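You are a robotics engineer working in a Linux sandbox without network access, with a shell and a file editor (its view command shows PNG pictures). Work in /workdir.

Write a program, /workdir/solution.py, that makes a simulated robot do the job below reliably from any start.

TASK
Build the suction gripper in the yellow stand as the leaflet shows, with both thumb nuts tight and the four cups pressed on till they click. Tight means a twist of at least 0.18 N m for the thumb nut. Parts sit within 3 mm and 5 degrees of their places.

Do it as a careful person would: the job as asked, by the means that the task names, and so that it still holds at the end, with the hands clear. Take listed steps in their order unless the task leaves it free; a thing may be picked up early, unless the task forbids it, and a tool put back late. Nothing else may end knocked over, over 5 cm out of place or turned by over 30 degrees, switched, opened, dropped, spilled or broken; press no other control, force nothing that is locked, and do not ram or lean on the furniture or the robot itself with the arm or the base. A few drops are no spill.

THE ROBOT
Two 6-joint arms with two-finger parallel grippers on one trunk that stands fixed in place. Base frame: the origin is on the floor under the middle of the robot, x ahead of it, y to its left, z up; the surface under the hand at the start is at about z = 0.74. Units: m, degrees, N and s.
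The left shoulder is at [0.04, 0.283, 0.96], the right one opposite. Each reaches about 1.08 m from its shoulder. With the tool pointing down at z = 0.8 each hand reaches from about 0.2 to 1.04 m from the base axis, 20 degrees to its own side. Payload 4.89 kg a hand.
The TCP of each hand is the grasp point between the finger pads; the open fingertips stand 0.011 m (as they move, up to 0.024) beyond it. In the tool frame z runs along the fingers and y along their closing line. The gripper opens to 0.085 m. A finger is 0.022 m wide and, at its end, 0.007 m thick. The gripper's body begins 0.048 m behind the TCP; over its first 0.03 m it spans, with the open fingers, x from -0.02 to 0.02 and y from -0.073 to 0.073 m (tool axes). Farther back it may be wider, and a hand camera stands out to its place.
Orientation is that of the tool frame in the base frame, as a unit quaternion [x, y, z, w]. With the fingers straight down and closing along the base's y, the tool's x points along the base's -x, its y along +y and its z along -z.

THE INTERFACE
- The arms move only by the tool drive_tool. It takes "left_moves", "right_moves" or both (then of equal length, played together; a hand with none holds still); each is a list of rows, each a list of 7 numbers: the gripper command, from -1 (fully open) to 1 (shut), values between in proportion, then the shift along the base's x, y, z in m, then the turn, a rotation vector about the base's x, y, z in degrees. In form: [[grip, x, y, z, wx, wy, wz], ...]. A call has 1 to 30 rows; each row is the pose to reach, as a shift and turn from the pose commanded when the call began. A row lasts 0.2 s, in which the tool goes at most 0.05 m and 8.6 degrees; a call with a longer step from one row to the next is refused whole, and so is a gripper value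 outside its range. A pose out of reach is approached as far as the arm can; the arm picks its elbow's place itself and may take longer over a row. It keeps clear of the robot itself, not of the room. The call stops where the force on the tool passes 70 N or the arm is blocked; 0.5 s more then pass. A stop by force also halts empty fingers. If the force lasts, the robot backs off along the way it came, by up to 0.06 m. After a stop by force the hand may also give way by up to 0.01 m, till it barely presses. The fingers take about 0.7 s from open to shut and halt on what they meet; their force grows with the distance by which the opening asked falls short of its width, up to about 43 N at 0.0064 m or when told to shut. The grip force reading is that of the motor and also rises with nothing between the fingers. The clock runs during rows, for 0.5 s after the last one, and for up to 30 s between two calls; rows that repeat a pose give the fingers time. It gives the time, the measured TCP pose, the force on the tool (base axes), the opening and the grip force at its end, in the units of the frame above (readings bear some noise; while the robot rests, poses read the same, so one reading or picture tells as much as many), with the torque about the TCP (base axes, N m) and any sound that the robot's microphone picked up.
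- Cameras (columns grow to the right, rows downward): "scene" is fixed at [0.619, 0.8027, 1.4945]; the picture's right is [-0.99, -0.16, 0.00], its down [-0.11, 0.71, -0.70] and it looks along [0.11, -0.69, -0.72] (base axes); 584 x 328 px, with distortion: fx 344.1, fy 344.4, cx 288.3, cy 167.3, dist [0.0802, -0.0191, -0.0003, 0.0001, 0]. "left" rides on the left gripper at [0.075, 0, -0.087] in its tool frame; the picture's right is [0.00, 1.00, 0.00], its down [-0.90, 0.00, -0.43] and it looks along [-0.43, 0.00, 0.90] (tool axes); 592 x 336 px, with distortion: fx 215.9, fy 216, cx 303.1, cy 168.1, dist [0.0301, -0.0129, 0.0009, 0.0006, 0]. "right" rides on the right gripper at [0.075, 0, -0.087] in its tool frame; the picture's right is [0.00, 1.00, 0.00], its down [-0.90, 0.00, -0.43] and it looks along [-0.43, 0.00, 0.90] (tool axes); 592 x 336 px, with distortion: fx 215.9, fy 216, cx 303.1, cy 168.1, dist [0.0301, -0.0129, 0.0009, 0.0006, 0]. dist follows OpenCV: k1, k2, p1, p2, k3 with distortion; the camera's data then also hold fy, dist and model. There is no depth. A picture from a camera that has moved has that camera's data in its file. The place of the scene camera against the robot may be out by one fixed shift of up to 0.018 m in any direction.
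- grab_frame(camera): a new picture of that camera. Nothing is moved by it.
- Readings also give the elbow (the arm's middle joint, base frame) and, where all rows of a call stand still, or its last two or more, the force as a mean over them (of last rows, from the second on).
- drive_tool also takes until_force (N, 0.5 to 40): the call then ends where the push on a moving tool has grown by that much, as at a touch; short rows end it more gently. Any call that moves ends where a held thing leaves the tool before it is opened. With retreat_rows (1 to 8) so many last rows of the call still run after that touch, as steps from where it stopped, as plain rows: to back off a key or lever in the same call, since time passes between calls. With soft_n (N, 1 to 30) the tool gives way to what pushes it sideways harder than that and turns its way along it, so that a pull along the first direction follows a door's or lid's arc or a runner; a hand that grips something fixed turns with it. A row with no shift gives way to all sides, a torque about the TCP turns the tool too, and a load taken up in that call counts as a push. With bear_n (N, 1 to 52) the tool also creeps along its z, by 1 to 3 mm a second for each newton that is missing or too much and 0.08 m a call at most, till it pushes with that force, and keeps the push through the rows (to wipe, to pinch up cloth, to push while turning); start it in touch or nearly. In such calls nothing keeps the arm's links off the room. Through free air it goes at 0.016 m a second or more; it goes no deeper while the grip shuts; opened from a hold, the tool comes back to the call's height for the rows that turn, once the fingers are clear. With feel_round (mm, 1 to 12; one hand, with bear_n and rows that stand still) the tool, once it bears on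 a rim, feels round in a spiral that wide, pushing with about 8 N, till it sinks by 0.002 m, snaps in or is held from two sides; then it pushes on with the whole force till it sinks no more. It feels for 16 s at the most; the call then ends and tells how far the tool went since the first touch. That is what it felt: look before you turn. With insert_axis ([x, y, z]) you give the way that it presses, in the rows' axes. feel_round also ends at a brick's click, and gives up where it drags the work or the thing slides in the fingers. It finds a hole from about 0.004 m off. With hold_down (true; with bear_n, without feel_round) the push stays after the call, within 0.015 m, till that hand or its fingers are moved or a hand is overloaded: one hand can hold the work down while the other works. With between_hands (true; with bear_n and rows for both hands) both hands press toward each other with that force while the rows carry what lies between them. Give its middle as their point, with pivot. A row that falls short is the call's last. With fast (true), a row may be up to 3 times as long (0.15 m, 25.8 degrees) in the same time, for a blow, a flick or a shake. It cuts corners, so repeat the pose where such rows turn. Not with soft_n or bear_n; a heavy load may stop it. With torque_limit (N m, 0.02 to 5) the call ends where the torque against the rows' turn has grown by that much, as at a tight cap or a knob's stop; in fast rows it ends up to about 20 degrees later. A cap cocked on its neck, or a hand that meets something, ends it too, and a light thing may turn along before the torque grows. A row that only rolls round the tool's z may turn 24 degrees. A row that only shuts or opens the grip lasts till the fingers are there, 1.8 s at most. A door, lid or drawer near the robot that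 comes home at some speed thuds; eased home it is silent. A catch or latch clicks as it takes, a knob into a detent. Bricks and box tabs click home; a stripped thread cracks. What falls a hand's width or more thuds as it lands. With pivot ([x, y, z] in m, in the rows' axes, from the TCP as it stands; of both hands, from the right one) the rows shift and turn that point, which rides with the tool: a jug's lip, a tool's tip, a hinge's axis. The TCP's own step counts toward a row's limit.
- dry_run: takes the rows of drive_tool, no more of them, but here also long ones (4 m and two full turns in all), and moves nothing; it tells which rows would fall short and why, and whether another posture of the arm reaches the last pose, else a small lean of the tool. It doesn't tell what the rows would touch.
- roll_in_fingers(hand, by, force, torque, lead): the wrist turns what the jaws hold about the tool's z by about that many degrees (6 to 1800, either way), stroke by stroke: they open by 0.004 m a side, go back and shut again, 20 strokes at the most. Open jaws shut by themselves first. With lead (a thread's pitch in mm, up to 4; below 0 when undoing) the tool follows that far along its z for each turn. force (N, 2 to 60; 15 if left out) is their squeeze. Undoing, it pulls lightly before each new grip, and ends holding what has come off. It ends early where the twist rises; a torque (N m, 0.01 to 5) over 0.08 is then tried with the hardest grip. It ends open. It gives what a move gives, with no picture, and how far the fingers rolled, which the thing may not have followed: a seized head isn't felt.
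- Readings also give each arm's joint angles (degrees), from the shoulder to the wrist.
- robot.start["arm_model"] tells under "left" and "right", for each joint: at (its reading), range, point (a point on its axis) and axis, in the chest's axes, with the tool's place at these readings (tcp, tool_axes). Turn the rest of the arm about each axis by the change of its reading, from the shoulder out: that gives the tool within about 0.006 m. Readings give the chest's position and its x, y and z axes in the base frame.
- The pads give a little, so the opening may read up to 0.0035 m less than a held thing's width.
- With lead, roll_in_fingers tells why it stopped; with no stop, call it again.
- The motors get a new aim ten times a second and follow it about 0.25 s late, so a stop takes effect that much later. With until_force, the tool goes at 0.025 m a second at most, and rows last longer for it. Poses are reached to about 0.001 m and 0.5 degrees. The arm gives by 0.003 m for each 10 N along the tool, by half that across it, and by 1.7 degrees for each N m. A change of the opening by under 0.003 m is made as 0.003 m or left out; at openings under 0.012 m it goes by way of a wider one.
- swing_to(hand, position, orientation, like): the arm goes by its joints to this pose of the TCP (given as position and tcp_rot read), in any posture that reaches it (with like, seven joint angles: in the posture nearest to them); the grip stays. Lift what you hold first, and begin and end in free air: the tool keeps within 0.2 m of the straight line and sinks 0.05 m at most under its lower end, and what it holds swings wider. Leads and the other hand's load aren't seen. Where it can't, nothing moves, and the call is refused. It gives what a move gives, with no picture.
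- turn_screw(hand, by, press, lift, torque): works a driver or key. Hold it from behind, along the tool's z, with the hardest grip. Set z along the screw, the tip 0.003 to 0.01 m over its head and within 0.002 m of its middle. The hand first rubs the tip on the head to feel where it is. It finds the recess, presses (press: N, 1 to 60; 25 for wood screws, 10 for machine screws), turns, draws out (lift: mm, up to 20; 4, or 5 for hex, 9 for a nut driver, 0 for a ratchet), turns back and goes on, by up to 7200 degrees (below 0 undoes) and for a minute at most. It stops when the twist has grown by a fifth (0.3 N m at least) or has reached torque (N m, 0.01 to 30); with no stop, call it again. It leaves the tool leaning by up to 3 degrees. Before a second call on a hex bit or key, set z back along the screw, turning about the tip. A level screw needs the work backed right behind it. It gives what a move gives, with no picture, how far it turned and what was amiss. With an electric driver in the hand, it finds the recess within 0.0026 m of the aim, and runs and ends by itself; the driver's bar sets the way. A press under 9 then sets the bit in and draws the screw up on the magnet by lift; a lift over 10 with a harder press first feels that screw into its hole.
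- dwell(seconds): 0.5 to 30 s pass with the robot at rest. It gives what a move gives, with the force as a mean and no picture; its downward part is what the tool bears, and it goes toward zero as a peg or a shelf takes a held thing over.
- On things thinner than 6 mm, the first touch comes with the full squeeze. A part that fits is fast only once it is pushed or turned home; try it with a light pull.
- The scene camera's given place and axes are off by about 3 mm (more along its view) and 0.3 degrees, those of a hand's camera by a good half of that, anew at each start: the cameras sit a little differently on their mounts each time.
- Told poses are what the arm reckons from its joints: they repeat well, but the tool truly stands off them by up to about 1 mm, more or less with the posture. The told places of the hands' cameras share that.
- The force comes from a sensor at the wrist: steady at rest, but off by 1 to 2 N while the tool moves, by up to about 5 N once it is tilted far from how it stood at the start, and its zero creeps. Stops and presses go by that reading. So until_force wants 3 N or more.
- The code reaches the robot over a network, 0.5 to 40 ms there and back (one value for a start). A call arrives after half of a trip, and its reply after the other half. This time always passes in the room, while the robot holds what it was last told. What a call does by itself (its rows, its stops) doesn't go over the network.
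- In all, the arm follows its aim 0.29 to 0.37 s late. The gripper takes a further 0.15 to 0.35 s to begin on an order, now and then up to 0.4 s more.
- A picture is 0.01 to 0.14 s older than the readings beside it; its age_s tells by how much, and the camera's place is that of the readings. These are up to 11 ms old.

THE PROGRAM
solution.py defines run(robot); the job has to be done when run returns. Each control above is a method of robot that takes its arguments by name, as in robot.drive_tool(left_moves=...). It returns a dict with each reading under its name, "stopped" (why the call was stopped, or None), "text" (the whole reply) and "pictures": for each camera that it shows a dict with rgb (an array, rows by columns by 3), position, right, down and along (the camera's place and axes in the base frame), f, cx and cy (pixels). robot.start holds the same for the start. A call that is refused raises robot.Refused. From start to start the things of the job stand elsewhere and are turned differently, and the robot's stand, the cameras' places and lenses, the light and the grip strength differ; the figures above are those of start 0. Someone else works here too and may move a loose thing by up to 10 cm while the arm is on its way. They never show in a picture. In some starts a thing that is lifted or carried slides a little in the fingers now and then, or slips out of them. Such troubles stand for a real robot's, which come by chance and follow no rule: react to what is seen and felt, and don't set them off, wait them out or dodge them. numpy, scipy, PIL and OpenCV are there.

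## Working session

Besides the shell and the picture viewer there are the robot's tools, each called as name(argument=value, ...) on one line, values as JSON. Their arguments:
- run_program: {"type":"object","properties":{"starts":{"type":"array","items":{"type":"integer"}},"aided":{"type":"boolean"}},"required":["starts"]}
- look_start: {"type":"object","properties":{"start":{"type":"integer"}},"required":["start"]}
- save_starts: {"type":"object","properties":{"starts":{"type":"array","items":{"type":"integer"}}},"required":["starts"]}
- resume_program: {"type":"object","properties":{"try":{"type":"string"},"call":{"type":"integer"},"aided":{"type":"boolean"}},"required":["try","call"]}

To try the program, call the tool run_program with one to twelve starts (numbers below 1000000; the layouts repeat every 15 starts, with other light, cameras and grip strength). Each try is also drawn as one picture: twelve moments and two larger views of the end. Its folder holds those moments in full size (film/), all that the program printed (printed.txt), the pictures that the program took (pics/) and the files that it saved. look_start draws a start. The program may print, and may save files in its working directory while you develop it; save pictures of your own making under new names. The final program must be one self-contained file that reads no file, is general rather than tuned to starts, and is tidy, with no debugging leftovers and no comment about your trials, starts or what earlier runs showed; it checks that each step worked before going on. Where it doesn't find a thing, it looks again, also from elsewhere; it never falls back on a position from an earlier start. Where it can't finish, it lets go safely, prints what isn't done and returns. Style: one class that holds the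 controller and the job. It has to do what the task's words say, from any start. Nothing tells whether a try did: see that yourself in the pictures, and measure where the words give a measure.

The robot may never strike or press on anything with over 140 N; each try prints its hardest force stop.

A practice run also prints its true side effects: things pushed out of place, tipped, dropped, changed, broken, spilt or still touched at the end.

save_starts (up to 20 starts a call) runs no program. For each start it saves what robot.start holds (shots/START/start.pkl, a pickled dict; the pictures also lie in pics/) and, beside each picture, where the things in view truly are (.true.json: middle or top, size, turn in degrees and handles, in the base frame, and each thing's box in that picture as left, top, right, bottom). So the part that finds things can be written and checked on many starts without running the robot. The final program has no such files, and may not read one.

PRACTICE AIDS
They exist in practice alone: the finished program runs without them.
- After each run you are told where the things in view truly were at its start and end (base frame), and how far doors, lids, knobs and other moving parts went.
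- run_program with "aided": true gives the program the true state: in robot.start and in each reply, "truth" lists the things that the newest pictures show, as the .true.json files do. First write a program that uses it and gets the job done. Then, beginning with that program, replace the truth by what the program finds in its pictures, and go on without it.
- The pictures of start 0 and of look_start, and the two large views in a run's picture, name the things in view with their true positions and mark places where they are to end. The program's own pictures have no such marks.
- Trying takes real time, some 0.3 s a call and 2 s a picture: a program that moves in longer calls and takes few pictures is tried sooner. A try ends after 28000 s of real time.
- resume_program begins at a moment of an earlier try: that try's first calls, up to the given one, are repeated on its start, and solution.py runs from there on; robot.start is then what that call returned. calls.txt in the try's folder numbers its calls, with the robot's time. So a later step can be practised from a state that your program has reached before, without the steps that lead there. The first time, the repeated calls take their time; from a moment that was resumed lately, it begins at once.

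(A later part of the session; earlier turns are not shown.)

```bash
cd /workdir && cat src/p4_builder.py
```

```text
# ---------------------------------------------------------------- the robot at work

# Poses (x, y, z, yaw, tilt) from which the hand cameras overlook the table, and where an idle hand waits.
OVERLOOK = {"left": [(0.715, 0.45, 0.953, 0, 0), (0.88, 0.45, 0.984, 0, 20), (0.86, 0.132, 0.987, -10, 22), (0.715, 0.15, 0.953, 0, 0)],
            "right": [(0.715, -0.3, 0.953, 0, 0), (0.88, -0.3, 0.984, 0, 20), (0.86, -0.062, 0.987, 10, 22), (0.715, -0.08, 0.953, 0, 0)]}
PARKED = {hand: (0.58, 0.45 * side, 1.05, 0, 0) for hand, side in SIDE.items()}
HINT, PRESENT, LIKELY, CLEAR, SURE = 0.07, 0.15, 0.25, 0.35, 0.45
NUT_TORQUE, NUT_PITCH = 0.25, 1.0
LIP_OPENING, LIP_FORCE = 30 * MM, 26


def apart_from(things, others):
    return [thing for thing in things if all(thing is not other for other in others)]


class Stuck(Exception):
    """The job can't be taken any further."""


class GripperBuilder:
    """Moves the arms, keeps track of the things on the table and works through the leaflet."""

    def __init__(self, robot):
        self.robot, self.reading = robot, robot.start
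        self.opening = dict.fromkeys(SIDE, OPEN)
        self.mount = dict.fromkeys(SIDE, CAMERA_PLACE)
        self.table_colour = {}
        self.parked, self.holding = set(), None
        self.bumps, self.clicked = 0, False
        self.things, self.built = [], []
        self.top = np.ones(CELLS.shape[:2], bool)
        self.ground = height_map([]) + 0.1

    # -------------------------------------------------------- moving

    def tool(self, hand):
        frame = pose(self.reading[hand + "_position"])
        frame[:3, :3] = Rotation.from_quat(self.reading[hand + "_tcp_rot"]).as_matrix()
        return frame

    def width(self, hand):
        return self.reading[hand + "_gripper_width"]

    def drive(self, hand, frames, **options):
        """Runs the tool through these poses; returns why it was stopped, or None."""
        grip = float(np.clip(1 - 2 * self.opening[hand] / OPEN, -1, 1))
        for first in range(0, len(frames), 22):
            here = self.tool(hand)
            rows = [[grip, *(frame - here)[:3, 3].tolist(), *turn_between(here, frame).tolist()] for frame in frames[first:first + 22]]
            self.reading = self.robot.drive_tool(**{hand + "_moves": rows}, **options)
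            self.clicked |= "snap" in self.reading["text"]
            stopped = self.reading["stopped"]
            if stopped:
                if not options: self.note('STOPPED', stopped[14:90], self.tool(hand)[:3, 3], self.reading[hand + "_ft_force"]) #dbg
                self.bumps += not options and "left the tool" not in stopped
                if self.bumps > 2:
                    raise Stuck("the arm keeps meeting something")
                return stopped
        return None

    def follow(self, hand, states, **options):
        return self.drive(hand, [pose_of(state) for state in [*states, states[-1]]], **options)

    def line(self, hand, goal, pace=0.02, **options):
        return self.follow(hand, between(state_of(hand, self.tool(hand)), state_of(hand, goal), pace), **options)

    def rise(self, hand, height=HOVER):
        return self.line(hand, raised(self.tool(hand), height))

    def settle(self, hand, goal):
        """Brings the tool to the pose exactly.  The arm ignores tiny moves, so each correction starts with a hop."""
        stopped = self.line(hand, goal)
        for _ in range(2):
            if not stopped and apart(self.tool(hand), goal) > 0.3 * MM:
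                stopped = self.line(hand, raised(goal, 6 * MM)) or self.line(hand, goal)
        return stopped

    def jaws(self, hand, opening):
        self.opening[hand] = opening
        self.drive(hand, [self.tool(hand)])

    def park(self, hand):
        self.parked, self.opening[hand] = set(SIDE), OPEN
        self.travel(hand, pose_of(PARKED[hand]))

    def travel(self, hand, goal, load=None):
        """Takes the hand, with the part that it holds, over everything to the pose; the other hand keeps away."""
        for other in set(SIDE) - {hand} - self.parked:
            self.park(other)
        self.parked = set(SIDE) - {hand}
        points = np.vstack([hand_points(round(width, 3))[0] for width in (self.width(hand), self.opening[hand])])
        if load:
            points = np.vstack([points, apply(load.held, filled(load.kind.bodies, 10 * MM))])
        return self.follow(hand, route(hand, self.tool(hand), goal, points, self.heights(load), 0.03 if load else 0.04))

    # -------------------------------------------------------- looking

    def known(self, kind=None):
        return [thing for thing in self.things if thing.frame is not None and (kind is None or thing.kind is kind)]

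    def heights(self, *without):
        return height_map(apart_from(self.known(), without), self.ground)

    def look(self, hand):
        picture = self.robot.grab_frame(camera=hand)["pictures"][hand]
        view = make_view(picture, self.tool(hand)[:3, 3], self.width(hand), self.mount[hand])
        if hand in self.table_colour:
            balance(view, self.table_colour[hand])
        self.saw(hand, picture, view) #dbg
        return view

    def overlook(self):
        """Views of the whole table.  The first ones also tell each camera's colours and its true place."""
        views = []
        for hand, states in OVERLOOK.items():
            self.opening[hand], own = OPEN, []
            for state in states:
                self.travel(hand, pose_of(state))
                own.append(self.look(hand))
            if hand not in self.table_colour:
                self.table_colour[hand] = table_colour(own)
                for view in own:
                    balance(view, self.table_colour[hand])
                self.mount[hand] = true_mount(own, self.width(hand))
                for view in own:
                    view.place = apply(view.tool, self.mount[hand])
            views += own
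        return views

    def inspect(self, place, distance, yaws=(-50, 50)):
        """Views of a place from several sides."""
        hand = min(SIDE, key=lambda hand: arm_posture(hand, tool_pose(place)).stretch)
        self.opening[hand], views = OPEN, []
        for yaw in yaws:
            tool = viewpoint(hand, place, yaw, distance)
            points = apply(tool, hand_points(OPEN)[0])
            self.travel(hand, raised(tool, max((self.heights()[cell_of(points)] - points[:, 2]).max() + 20 * MM, 0)))
            views.append(self.look(hand))
        return views

    def find(self, views, kind, allowed, fallen=False, hints=()):
        """(likeness, pose) of what may be things of this kind that aren't known yet, the likeliest first."""
        taken, found = [middle(kind, thing.frame) for thing in self.known(kind)], []
        for score, frame in sightings(views, kind, allowed, height_map(self.known()), taken, fallen, hints):
            if score > HINT and is_new(kind, frame, taken):
                if score > 0.2: self.note('  found', kind.name, score, middle(kind, frame), lean(frame)) #dbg
                taken.append(middle(kind, frame))
                found.append((score, frame))
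        return found

    def spot(self, part, views, allowed, fallen=True):
        """Tries to find the part in these views, with a closer look at each place where they only hint at it."""
        for score, frame in self.find(views, part.kind, allowed & (self.ground < TABLE + 0.09), fallen)[:3]:
            if fallen or score < SURE + 0.1:
                place = middle(part.kind, frame)
                closer = self.inspect(place, 0.16 + part.kind.size[0] / 2, (-85, 0, 85) if fallen and not part.kind.round else (-50, 50))
                score, frame = (self.find(closer, part.kind, within(place, 0.03), fallen, [frame]) + [(0, None)])[0]
            if score > CLEAR:
                part.frame = frame
                self.note('spotted', part.kind.name, score, middle(part.kind, frame), lean(frame)) #dbg
                return True
        return False

    def search(self, part, place):
        """Looks for a part round a place, then over the whole table, then patch by patch from close up."""
        part.frame, place = None, np.r_[place[:2], TABLE]
        self.note('SEARCH', part.kind.name, place) #dbg
        if self.spot(part, self.inspect(place, 0.25), self.top & within(place, 0.18)) or self.spot(part, self.overlook(), self.top):
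            return
        patches = CELLS[44::64, 32::64][self.top[44::64, 32::64]]
        for patch in sorted(patches, key=lambda patch: np.linalg.norm(patch - place[:2])):
            if self.spot(part, self.inspect(np.r_[patch, TABLE], 0.2), self.top & within(patch, 0.13)):
                return
        raise Stuck("no " + part.kind.name + " is to be seen")

    def survey(self):
        """Finds the stand and all the parts, and maps what else is in the way."""
        views = self.overlook()
        self.top = table_top(views)
        stand = Record(kind=STAND, frame=None)
        self.things.append(stand)
        self.built.append(stand)
        stand.frame = next((frame for score, frame in self.find(views, STAND, self.top) if score > LIKELY), None)
        if stand.frame is None:
            self.search(stand, CELLS[self.top].mean(axis=0))
        self.top = grown(self.top, 2) & within(stand.frame[:3, 3], 0.55)
        for kind, count in sorted([(BLOCK, 1)] + [(step.kind, len(step.seats)) for step in LEAFLET], key=lambda pair: pair[0].round):
            frames = [frame for score, frame in self.find(views, kind, self.top) if score > (SURE if kind.round else LIKELY if kind.handles else PRESENT)]
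            self.things += [Record(kind=kind, frame=frame, tried=[]) for frame in (frames + [None] * count)[:count]]
        self.things += [Record(kind=REST, frame=raised(gasket.frame, -REST.height)) for gasket in self.known(GASKET)]
        self.ground = surroundings(views, self.known(), stand.frame)
        close = self.inspect(stand.frame[:3, 3], 0.2)
        stand.frame = fit(close, STAND, stand.frame, freedom((3, 3, 0), (0, 0, 1.5)), (5, 3))
        for part in self.things:
            if part.frame is None and part.kind.handles:
                if not (self.spot(part, close, within(stand.frame[:3, 3], 0.13), False) or self.spot(part, views, self.top, False)):
                    self.search(part, stand.frame[:3, 3])
        self.ground = surroundings(views, self.known(), stand.frame)

    # -------------------------------------------------------- handling

    def bears(self, hand):
        """Whether something keeps the fingers from closing as far as they were told."""
        return self.width(hand) > max(self.opening[hand], 0) + MM

    def holds(self, move):
        return self.bears(move.hand) and self.width(move.hand) < move.grip.widest

    def grasp(self, move, goal):
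        """Feels the fingers down to the tool pose and shuts them; True if they then hold the part.  Round the edge of
        a leaning part they come in along their length, and on a fallen one, which may roll aside, they shut bit by bit."""
        hand, grip = move.hand, move.grip
        self.line(hand, raised(goal, HOVER - 8 * MM))
        for frame in [goal @ pose((0, 0, -20 * MM))] * bool(move.rough and abs(goal[2, 1]) > 0.2) + [goal]:
            if self.line(hand, frame, 5 * MM, until_force=8):
                self.note('BLOCKED', (self.tool(hand) - goal)[:3, 3] / MM) #dbg
                return False
        self.jaws(hand, grip.width - grip.squeeze)
        while move.rough and self.opening[hand] > 0 and not self.bears(hand):
            self.jaws(hand, self.opening[hand] - grip.squeeze)
        self.note('grip', self.width(hand) / MM, self.reading[hand + "_gripper_force"], (self.tool(hand) - goal)[:3, 3] / MM) #dbg
        return self.holds(move)

    def pick(self, part, move):
        """Has a last look at the part and grasps it; if it isn't where it was thought to be, finds it again."""
        hand, kind = move.hand, part.kind
        self.opening[hand] = move.grip.opening
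        self.travel(hand, raised(move.pick, HOVER))
        view = self.look(hand)
        frame = fit([view], kind, part.frame, resting_ways(kind, part.frame, 6))
        goal = frame @ inverse(move.held)
        there = likeness([view], kind, frame) > (LIKELY if kind.round or move.rough or misses(part) > 1 else CLEAR)
        self.note('hover', likeness([view], kind, frame), (frame - part.frame)[:2, 3] / MM, turn_between(part.frame, frame)[2]); self.shot('hover', view, kind, frame) #dbg
        if there and apart(goal, move.pick) > 5 * MM:
            part.frame = frame
            return False
        part.tried.append(part.frame)
        if there and self.grasp(move, goal):
            view = self.look(hand)
            across = view.tool[:3, 1]
            frame = shifted(frame, across * ((view.tool - goal)[:3, 3] @ across))
            part.frame = fit([view], kind, frame, freedom((2, 0, 0), axes=np.c_[np.cross(across, UP), across, UP]), (4, 3))
            part.held, self.holding = inverse(view.tool) @ part.frame, move
            self.note('held', likeness([view], kind, part.frame), (part.held - move.held)[:3, 3] / MM); self.shot('held', view, kind, part.frame) #dbg
            return True
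        if there:
            self.let_go(move)
        self.search(part, middle(kind, part.frame))
        return False

    def let_go(self, move):
        self.jaws(move.hand, max(move.grip.release, self.opening[move.hand]))
        self.holding = None
        if abs(self.tool(move.hand)[2, 1]) > 0.4:
            self.line(move.hand, self.tool(move.hand) @ pose((0, 0, -40 * MM)), 5 * MM)
        self.rise(move.hand)

    def carry(self, part, move, target, height):
        """Brings the part this high over its target and sees how it now sits in the fingers.
        Returns the tool pose that would put it there, or None if it was lost."""
        hand, kind = move.hand, part.kind
        if self.travel(hand, raised(target @ inverse(part.held), height), part) or not self.holds(move):
            self.note('LOST', kind.name, self.width(hand) / MM, 'thud' in self.reading["text"]) #dbg
            return None
        if move.rough:
            return move.put
        view = self.look(hand)
        frame = view.tool @ part.held
        ways = freedom((0, 0, 5)) if kind.round else freedom((3, 3, 5), (move.grip.bank / 4, 3, 5), frame[:3, :3])
        frame = fit([view], kind, frame, ways, (8, 6, 4, 3))
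        self.note('in hand', likeness([view], kind, frame), (frame - view.tool @ part.held)[:3, 3] / MM, turn_between(view.tool @ part.held, frame)); self.shot('inhand', view, kind, frame) #dbg
        part.held = inverse(view.tool) @ frame
        return target @ inverse(part.held)

    def put_down(self, part, move, target):
        """Sets the held part down at the target; if it was lost on the way, finds it again."""
        hand = move.hand
        goal = self.carry(part, move, target, HOVER)
        if goal is not None and not self.line(hand, raised(goal, HOVER - 6 * MM)):
            self.line(hand, raised(goal, 12 * MM), 5 * MM, until_force=3) or self.line(hand, raised(goal, -3 * MM), 1.5 * MM, until_force=3)
            self.note('put down', (self.tool(hand) - goal)[:3, 3] / MM) #dbg
        arrived = goal is not None and self.holds(move) and abs((self.tool(hand) - goal)[2, 3]) < 8 * MM
        place = middle(part.kind, self.tool(hand) @ part.held)
        self.let_go(move)
        part.frame = target
        if move.rough or not arrived:
            self.search(part, place)

    def relocate(self, part, move):
        """Makes a move that doesn't end in the part's seat."""
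        if not self.pick(part, move):
            return
        if move.drags:
            self.line(move.hand, shifted(self.tool(move.hand), (move.put - move.pick)[:3, 3] + 2 * MM * UP), 5 * MM, until_force=15)
            place = middle(part.kind, self.tool(move.hand) @ part.held)
            self.let_go(move)
            self.search(part, place)
        else:
            self.put_down(part, move, move.put @ move.held)

    def set_aside(self, part, place):
        """Moves a part to a free spot away from the place; False if there is no way to."""
        move = plan_move(part, self.heights(part), self.top & ~within(place[:3, 3], 0.14), self.built[0].frame)
        self.note('PLAN aside', part.kind.name, self.brief(move)) #dbg
        if move:
            self.relocate(part, move)
        return bool(move)

    def make_way(self, part, step, target):
        """Sets aside one of the neighbours that keep the hand from the part or, if none can be, takes the part out from
        among them; False if neither is of use."""
        neighbours = [other for other in apart_from(self.loose(), [part]) if gap_between(part, other) < 0.08]
        neighbours.sort(key=lambda other: (not other.kind.round, gap_between(part, other)))
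        for count in range(1, len(neighbours) + 1):
            heights = self.heights(part, *neighbours[:count])
            if plan_move(part, heights, self.top, target, step):
                if any(self.set_aside(other, part.frame) for other in neighbours[count - 1::-1]):
                    return True
                move = plan_move(part, heights, self.top, target)
                self.note('PLAN aside', part.kind.name, self.brief(move)) #dbg
                if move:
                    self.relocate(part, move)
                return bool(move)
        return False

    # -------------------------------------------------------- fitting the parts

    def sight(self, step, host, move):
        """Aims the move by a look at the host from where the hand will be with the part."""
        self.opening[move.hand] = OPEN
        self.travel(move.hand, raised(move.put, step.entry + 12 * MM))
        below = self.built[:[id(thing) for thing in self.built].index(id(host)) + 1]
        others = [Record(kind=getattr(thing, "showing", thing.kind), frame=thing.frame)
                  for thing in apart_from(self.known(), below) if thing.kind.handles]
        for look in (lambda: [self.look(move.hand)], lambda: self.inspect(host.frame[:3, 3], 0.2)):
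            views = [masked(view, others) for view in look()]
            frame = fit(views, host.kind, host.frame, freedom((3, 3, 0.3), (0.2, 0.2, 1.5)), (5, 3))
            if likeness(views, host.kind, frame) > PRESENT:
                break
        else:
            raise Stuck("the " + host.kind.name + " is no longer in its place")
        view = views[0] #dbg
        seat, change = (move.put @ move.held)[:3, 3], frame @ inverse(host.frame)
        self.note('sight', likeness([view], host.kind, frame), (apply(change, seat) - seat) / MM, turn_between(host.frame, frame)); self.shot('sight', view, host.kind, frame) #dbg
        change = pose((*apply(change, seat)[:2], seat[2]), (0, 0, heading(change))) @ pose(-seat)
        host.frame, move.put = change @ host.frame, change @ move.put

    def push(self, hand, goal, force, done):
        """Pushes down towards the tool pose and, if that hasn't done it, feels round for the way in."""
        self.line(hand, raised(goal, -(6 + 0.8 * force) * MM), 2 * MM, until_force=force)
        self.note('pressed', (self.tool(hand) - goal)[:3, 3] / MM, self.reading[hand + "_ft_force"], done()) #dbg
        if not done():
            self.drive(hand, [self.tool(hand)] * 4, bear_n=max(force + 4, 9), feel_round=4, insert_axis=[0, 0, -1])
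            self.note('FELT', (self.tool(hand) - goal)[:3, 3] / MM, self.reading[hand + "_ft_force"], done(), (self.reading["stopped"] or '')[28:70]) #dbg
        return done()

    def press(self, step, move, goal):
        """Presses the held part in; True if it is still held and has sunk to the tool pose."""
        def done():
            return (self.tool(move.hand) - goal)[2, 3] < step.slack or not self.holds(move)

        return self.push(move.hand, goal, step.force, done) and self.holds(move)

    def click(self, move):
        """Presses a cup, which is round again now that it is let go, home by its lip with the fingertips."""
        self.opening[move.hand] = LIP_OPENING
        lip = raised(move.put, CUP.height - move.grip.floor)
        self.travel(move.hand, raised(lip, 20 * MM))
        clicked = self.push(move.hand, lip, LIP_FORCE, lambda: self.clicked)
        self.rise(move.hand, 30 * MM)
        return clicked

    def tighten(self, part, move):
        """Takes the nut, which sits on its stud, squarely by the head and runs it down until it is tight."""
        hand = move.hand
        goal = raised(self.tool(hand), (self.tool(hand) @ (part.held - move.held))[2, 3])
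        self.jaws(hand, move.grip.release)
        self.line(hand, goal, 2 * MM, until_force=8)
        for _ in range(5):
            if self.quick: self.reading = self.robot.roll_in_fingers(hand=hand, by=200, force=20, torque=0.25, lead=1.0); return True #dbg
            self.reading = self.robot.roll_in_fingers(hand=hand, by=1800, force=20, torque=NUT_TORQUE, lead=NUT_PITCH)
            self.note('rolled', self.reading["stopped"], (self.tool(hand) - goal)[:3, 3] / MM) #dbg
            if self.reading["stopped"]:
                return "torque asked" in self.reading["stopped"]
        return False

    def sits(self, part, step, target, home, views):
        """Whether the views show the part in its seat or, unless it was felt to be home, over it; that becomes its pose."""
        kind = step.showing
        ways = freedom((0.4, 0.4, 3)) if kind.round else freedom((2, 2, 2), (0, 0, 1))
        frames = [fit(views, kind, raised(target, height), ways, (5, 3)) for height in np.linspace(0, step.slack if home else step.entry, 3)]
        score, frame = max(((likeness(views, kind, frame), frame) for frame in frames), key=lambda pair: pair[0])
        self.note('sits', score, (frame - target)[:3, 3] / MM); self.shot('sits', views[0], kind, frame) #dbg
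        part.frame = frame
        return score > (CLEAR if not kind.round else PRESENT if home else LIKELY)

    def insert(self, part, step, move):
        """Puts the held part into its seat and checks that it is home."""
        hand, kind, target = move.hand, part.kind, move.put @ move.held
        engaged, self.clicked = apart(part.frame, target) < 3 * MM, False
        home = engaged and self.press(step, move, raised(self.tool(hand), (target - part.frame)[2, 3]))
        for _ in range(2):
            goal = self.carry(part, move, target, step.entry + 22 * MM) if self.holds(move) and not home else None
            if goal is not None and not self.settle(hand, raised(goal, step.entry + 5 * MM)):
                home = self.press(step, move, goal)
        if self.holds(move) and not (home or engaged):
            self.put_down(part, move, part.frame)
            return False
        place = middle(kind, self.tool(hand) @ part.held)
        if home and kind is NUT:
            home = self.tighten(part, move)
        self.let_go(move)
        if np.linalg.norm((place - target[:3, 3])[:2]) < 0.04:
            if self.sits(part, step, target, home, [self.look(hand)]) or self.sits(part, step, target, home, self.inspect(target[:3, 3], 0.17)):
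                return home and (kind is not CUP or self.click(move))
        self.search(part, place)
        return False

    def loose(self, kind=None):
        return [thing for thing in apart_from(self.known(kind), self.built) if thing.kind.handles]

    def install(self, step, seat):
        """Gets one more part of the step's kind into this seat.  One that has fallen on the work is taken first."""
        host = self.known(step.host)[0]
        for _ in range(30):
            target, parts = host.frame @ seat, sorted(self.loose(step.kind), key=lambda part: -part.frame[1, 3])
            parts = [part for part in parts if self.on_work(part)] or parts
            moves = ((part, plan_move(part, self.heights(part), self.top, target, step)) for part in parts)
            part, move = next((pair for pair in moves if pair[1]), (None, None))
            self.note('PLAN', step.kind.name, self.brief(move)) #dbg
            if not move:
                if not any(self.make_way(part, step, target) for part in parts):
                    raise Stuck("the hand can't get at the " + step.kind.name)
            elif misses(part) % 4 == 3:
                self.make_way(part, step, target)
                part.tried.append(part.frame)
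            elif not move.final:
                self.relocate(part, move)
            else:
                if not self.on_work(part):
                    self.sight(step, host, move)
                if self.pick(part, move) and self.insert(part, step, move):
                    part.frame, part.showing = host.frame @ seat, step.showing
                    self.built.append(part)
                    return
        raise Stuck("the " + step.kind.name + " won't go home")

    # -------------------------------------------------------- the job

    def on_work(self, part):
        """Whether the part is in or over the housing's place."""
        return np.all(np.abs(apply(inverse(self.built[0].frame), middle(part.kind, part.frame))[:2]) < (0.135, 0.046))

    def clear_stand(self):
        """Takes small parts out of the housing's place."""
        for _ in range(12):
            strays = [part for part in self.loose() if part.kind.round and self.on_work(part)]
            if not strays:
                return
            if not any(self.set_aside(part, self.built[0].frame) for part in strays):
                break
        raise Stuck("the stand can't be cleared")

    def build(self):
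        self.survey()
        self.clear_stand()
        for step in LEAFLET:
            host = self.known(step.host)[0]
            for seat in sorted(step.seats, key=lambda seat: -(host.frame @ seat)[1, 3]):
                self.install(step, seat)

    def finish(self):
        """Sets down whatever is still held and takes both hands clear."""
        self.bumps = 0
        if self.holding:
            self.line(self.holding.hand, raised(self.tool(self.holding.hand), -0.3), 5 * MM, until_force=4)
            self.let_go(self.holding)
        for hand in set(SIDE) - self.parked:
            self.park(hand)

    def work(self):
        for task in (self.build, self.finish):
            try:
                task()
            except (Stuck, self.robot.Refused) as reason:
                print("Stopped:", reason)
        for step in LEAFLET:
            missing = len(step.seats) - sum(part.kind is step.kind for part in self.built)
            if missing:
                print(f"Not done: {missing} x {step.kind.name}")


def run(robot):
    GripperBuilder(robot).work()
```

```bash
cd /workdir && cat src/p1_geometry.py
```

```text
"""Builds the four-cup suction gripper in the yellow stand, in the leaflet's order.

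The hand cameras find the parts by colour and fit a model of each to its outline.  Every part is
then brought to its place by one loop: look, grasp, carry, look again, feel it in, check.  A part
that was moved, has slid in the fingers or has fallen is found again, stood up and taken anew.
Lengths are in metres, angles in degrees, poses are 4 x 4 matrices in the base frame.
"""
from functools import lru_cache
from itertools import product
from types import SimpleNamespace as Record

import cv2
import numpy as np
from scipy.ndimage import binary_fill_holes, maximum_filter1d
from scipy.spatial.distance import cdist
from scipy.spatial.transform import Rotation

MM = 0.001
TABLE = 0.74
UP = np.array([0.0, 0.0, 1.0])
SIDE = {"left": 1, "right": -1}
OPEN = 85 * MM


def changed(record, **fields):
    return Record(**{**vars(record), **fields})


# ---------------------------------------------------------------- poses

def pose(position=(0, 0, 0), turn=(0, 0, 0)):
    """A pose from a position and a rotation vector."""
    result = np.eye(4)
    result[:3, :3] = cv2.Rodrigues(np.radians(np.array(turn, float)))[0]
    result[:3, 3] = position
    return result


def apply(frame, points):
    return np.asarray(points, float) @ frame[:3, :3].T + frame[:3, 3]


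def inverse(frame):
    return np.linalg.inv(frame)


def shifted(frame, shift):
    return pose(shift) @ frame


def raised(frame, height):
    return shifted(frame, height * UP)


def turn_between(start, end):
    """The rotation vector, in base axes, that takes one pose's axes to the other's."""
    return Rotation.from_matrix(end[:3, :3] @ start[:3, :3].T).as_rotvec(degrees=True)


def heading(frame):
    return np.degrees(np.arctan2(frame[1, 0], frame[0, 0]))


def lean(frame):
    return np.degrees(np.arccos(np.clip(frame[2, 2], -1, 1)))


def apart(first, second):
    """The level distance between two poses."""
    return np.linalg.norm(first[:2, 3] - second[:2, 3])


def wrapped(angle):
    return (angle + 180) % 360 - 180


def tool_pose(position, yaw=0.0, tilt=0.0, bank=0.0):
    """Fingers down, leaning by tilt towards yaw, with the camera on the side they lean away from, and by bank sideways."""
    return pose(position, (0, 0, yaw)) @ pose(turn=(0, 180 - tilt, 0)) @ pose(turn=(-bank, 0, 0))


# ---------------------------------------------------------------- shapes (given in mm)

def box(x, y, z):
    return MM * np.array([(a, b, c) for a in x for b in y for c in z], float)


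def ring(radius, z, x=0.0, count=20):
    angles = np.linspace(0, 2 * np.pi, count, endpoint=False)
    radius = radius * (1 + np.pi ** 2 / count ** 2 / 3)
    return MM * np.c_[x + radius * np.cos(angles), radius * np.sin(angles), np.full(count, z)]


def lathe(*profile, x=0.0):
    """The convex solid through these (height, radius) rings."""
    return np.vstack([ring(radius, z, x) for z, radius in profile])


def tip_reach(width):
    """How far the fingertips stand beyond the TCP at this opening."""
    return -0.03285 + np.sqrt(0.05715 ** 2 - (width / 2 - 0.0055) ** 2)


def finger_solids(width):
    """The gripper in the tool frame as convex solids: both fingers with their links, and the palm."""
    y, z = width / MM / 2, tip_reach(width) / MM
    finger = [box((-11, 11), (y, y + 7.5), (z - 38, z)),
              np.vstack([box((-8, 8), (y + 7, y + 10), [z - 2]), box((-8, 8), (y + 7, y + 16), (z - 42, z - 16))]),
              box((-14, 14), (y + 3, y + 31), (z - 57, z - 39)),
              np.vstack([box((-20, 20), (y + 2, y + 14), (z - 51, z - 39)), box((-20, 20), (6, 19), (-83, -71))]),
              np.vstack([box((-14, 14), (y + 19, y + 31), (z - 57, z - 45)), box((-14, 14), (y / 4 + 44, y / 4 + 60), (-93, -70))])]
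    return finger + [solid * (1, -1, 1) for solid in finger] + [box((-20, 20), (-24, 24), (-85, -52))]


def circle_marks(radius, z, x=0.0, y=0.0, count=28):
    """A circle's points on an upward face, each with the direction across the edge."""
    angles = np.linspace(0, 2 * np.pi, count, endpoint=False)
    across = np.c_[np.cos(angles), np.sin(angles), np.zeros(count)]
    return np.c_[MM * (radius * across + (x, y, z)), across]


def shape(name, solids, marks=(), key=0, handles=(), underside=()):
    """A thing as (colour, convex solid) pairs, with the rims of its holes; it is sought by the key solid's colour.
    The solids of its underside don't show clearly while it stands."""
    colours, bodies = zip(*solids, *underside)
    corners = np.vstack(bodies)
    size = np.abs(corners[:, :2]).max(axis=0)
    return Record(name=name, colours=colours[:len(solids)], solids=bodies[:len(solids)], key=key, all_colours=colours, bodies=bodies,
                  marks=np.vstack([np.zeros((0, 6)), *marks]), handles=handles, height=corners[:, 2].max(), size=size,
                  round=size[0] < 1.1 * size[1], slab=max(bodies, key=lambda body: np.ptp(body, axis=0).prod()))


def handle(width, floor, squeeze=7, x=0, bank=0, top=0, play=14, price=0):
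    """A place to grip: its width, the fingertips' least height and how much wider the fingers come in.
    Fingers that come in banked, for more reach, take one side with a fingertip and the other by its top edge."""
    side, slant = np.sign(bank), np.radians(abs(bank))
    across = width * np.cos(slant) + (top - floor) * np.sin(slant)
    stance = pose(MM * np.array([x, -side * width / 2, floor]), (bank, 0, 0)) @ pose(MM * np.array([0, side * across / 2, -floor]))
    return Record(width=across * MM, floor=floor * MM, squeeze=squeeze * MM, opening=(across + play) * MM,
                  release=(across + min(play, 8)) * MM, widest=(across + max(play - 10, 4)) * MM,
                  stance=stance, bank=bank, price=price + abs(bank) / 3 + abs(x) / 8)


def upper_part(kind, height):
    """What shows of a shape that is sunk in this deep."""
    solids = [(c, np.maximum(s, (-1, -1, height))) for c, s in zip(kind.colours, kind.solids) if s[:, 2].max() > height + MM]
    return shape(kind.name, solids, [kind.marks], key=max(kind.key - len(kind.solids) + len(solids), 0))


def hexagon(flats, z, x):
    angles = np.radians(np.arange(30, 360, 60))
    return MM * np.array([(x + flats / 3 ** 0.5 * np.cos(a), flats / 3 ** 0.5 * np.sin(a), b) for a in angles for b in z])


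STUDS, NIPPLES, BANKS = (-68, 68), (-102, -34, 34, 102), (0, -7, 7, -14, 14)
CRADLE = [box((55, 90), (-28, 28), (8, 12)), np.vstack([box((86, 90), (-34, 34), [12]), box((90, 94), (-34, 34), [34])]),
          *[np.vstack([box((55, 86), (24, 28), [12]), box((55, 86), (27, 32), [32])]) * (1, side, 1) for side in (1, -1)]]
STAND = shape("stand", [("yellow", box((-124.5, 124.5), (-42, 42), (0, 8)))]
              + [("yellow", solid * (end, 1, 1)) for solid in CRADLE for end in (1, -1)],
              [circle_marks(5, 8.5, x, y, 14) for x in (-111, 111) for y in (-28.5, 28.5)])
BLOCK = shape("parts block", [("white", box((-87, 87), (-57, 57), (4, 18)))])
REST = shape("gasket rest", [("bronze", box((-70, 70), (-14, 14), (0, 14)))]
             + [("bronze", box(ends, (-34, 34), (0, 14))) for ends in ((-61, -47), (47, 61))])
BORES = [(0, 10.3), (-34, 8.3), (34, 8.3)]
HOUSING = shape("housing", [("dark", box((-85, 85), (-23, 23), (10, 40)))]
                + [("white", lathe((62, 2.9), (73, 2.9), (74, 2), x=x)) for x in STUDS],
                [circle_marks(radius, 40, x) for x, radius in BORES],
                handles=[handle(46, 13 if bank else 18, x=x, bank=bank, top=40) for bank in BANKS + (-21, 21) for x in (0, -16, 16)],
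                underside=[("white", lathe((0, 20), (10, 20)))])
GASKET = shape("gasket", [("red", box((-85, 85), (-23, 23), (0, 4)))],
               [circle_marks(radius, 2, x) for x, radius in BORES] + [circle_marks(3.2, 2, x, count=14) for x in STUDS],
               handles=[handle(46, floor, 3.5, x, price=(floor + 10) / 2) for floor in (-10, -1.5) for x in (0, -28, 28, -56, 56, -74, 74)])
BAR = shape("cup bar", [("white", box((-122, 122), (-23, 23), [18]))]
            + [("yellow", hexagon(23, (18, 21.6), x)) for x in NIPPLES]
            + [("yellow", lathe((21.6, 7.5), (31, 7.5), (32.5, 6.5), x=x)) for x in NIPPLES],
            [circle_marks(3.4, 18, x, count=14) for x in STUDS] + [circle_marks(4.6, 32.5, x, count=20) for x in NIPPLES], key=1,
            handles=[handle(46, 2 if bank else 4, x=x, bank=bank, top=18) for bank in BANKS for x in (0, -16, 16)],
            underside=[("steel", box((-122, 122), (-23, 23), (0, 18)))])
SILENCER = shape("silencer", [("cream", lathe((0, 9), (1, 10), (37.7, 10), (38.7, 9)))], handles=[handle(20, 27)])
CARTRIDGE = shape("cartridge", [("dull", lathe((0, 5), (2.8, 7.6), (24, 7.6))), ("green", lathe((24, 7.6), (37.2, 7.6), (38.2, 6.6)))],
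                  key=1, handles=[handle(16, 27)])
NUT = shape("thumb nut", [("dark", lathe((0, 6.9), (0.7, 7.6), (15.5, 7.6))), ("dark", lathe((15.5, 12.6), (27.5, 12.6)))],
            key=1, handles=[handle(26, 17)])
STRAINER = shape("strainer", [("yellow", lathe((0, 2.4), (1, 3.4), (8.4, 3.4))), ("bronze", lathe((8.4, 5.9), (18.6, 5.9), (21.3, 3.2)))],
                 key=1, handles=[handle(13, 10)])
CUP = shape("cup", [("blue", lathe((0, 12.8), (12, 12.8))), ("blue", lathe((12, 13), (17.3, 17.1), (22, 13))),
                    ("blue", lathe((22, 13), (26.8, 17.1), (31, 13))), ("blue", lathe((31, 13), (39.2, 19.7), (39.7, 19.7)))],
            key=2, handles=[handle(40, 14, squeeze=12)])


def step(kind, host, places, seat, entry, force, tilt, sunk=0, slack=2.5):
    """A line of the leaflet.  The part's foot goes to these places along its host and to the height seat in it,
    where it is hidden up to sunk.  It first meets something when entry higher, and is pressed with force to within
    slack of its seat; the tool may lean by tilt meanwhile."""
    return Record(kind=kind, host=host, seats=[pose((x * MM, 0, seat * MM)) for x in places], entry=entry * MM,
                  force=force, tilt=tilt, showing=upper_part(kind, sunk * MM), slack=slack * MM)


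LEAFLET = [
    step(HOUSING, STAND, [0], 12, 22, 8, 20),
    step(SILENCER, HOUSING, [0], 16, 24, 6, 20, sunk=24),
    step(CARTRIDGE, HOUSING, (-34, 34), 16, 24, 6, 20, sunk=24),
    step(GASKET, HOUSING, [0], 40, 34, 4, 0, slack=12),
    step(BAR, GASKET, [0], 4, 30, 8, 10),
    step(NUT, BAR, STUDS, 18, 12, 5, 0, slack=8),
    step(STRAINER, BAR, NIPPLES, 24, 9, 4, 20, sunk=8.4),
    step(CUP, BAR, NIPPLES, 23, 23, 4, 20, slack=12),
]
```

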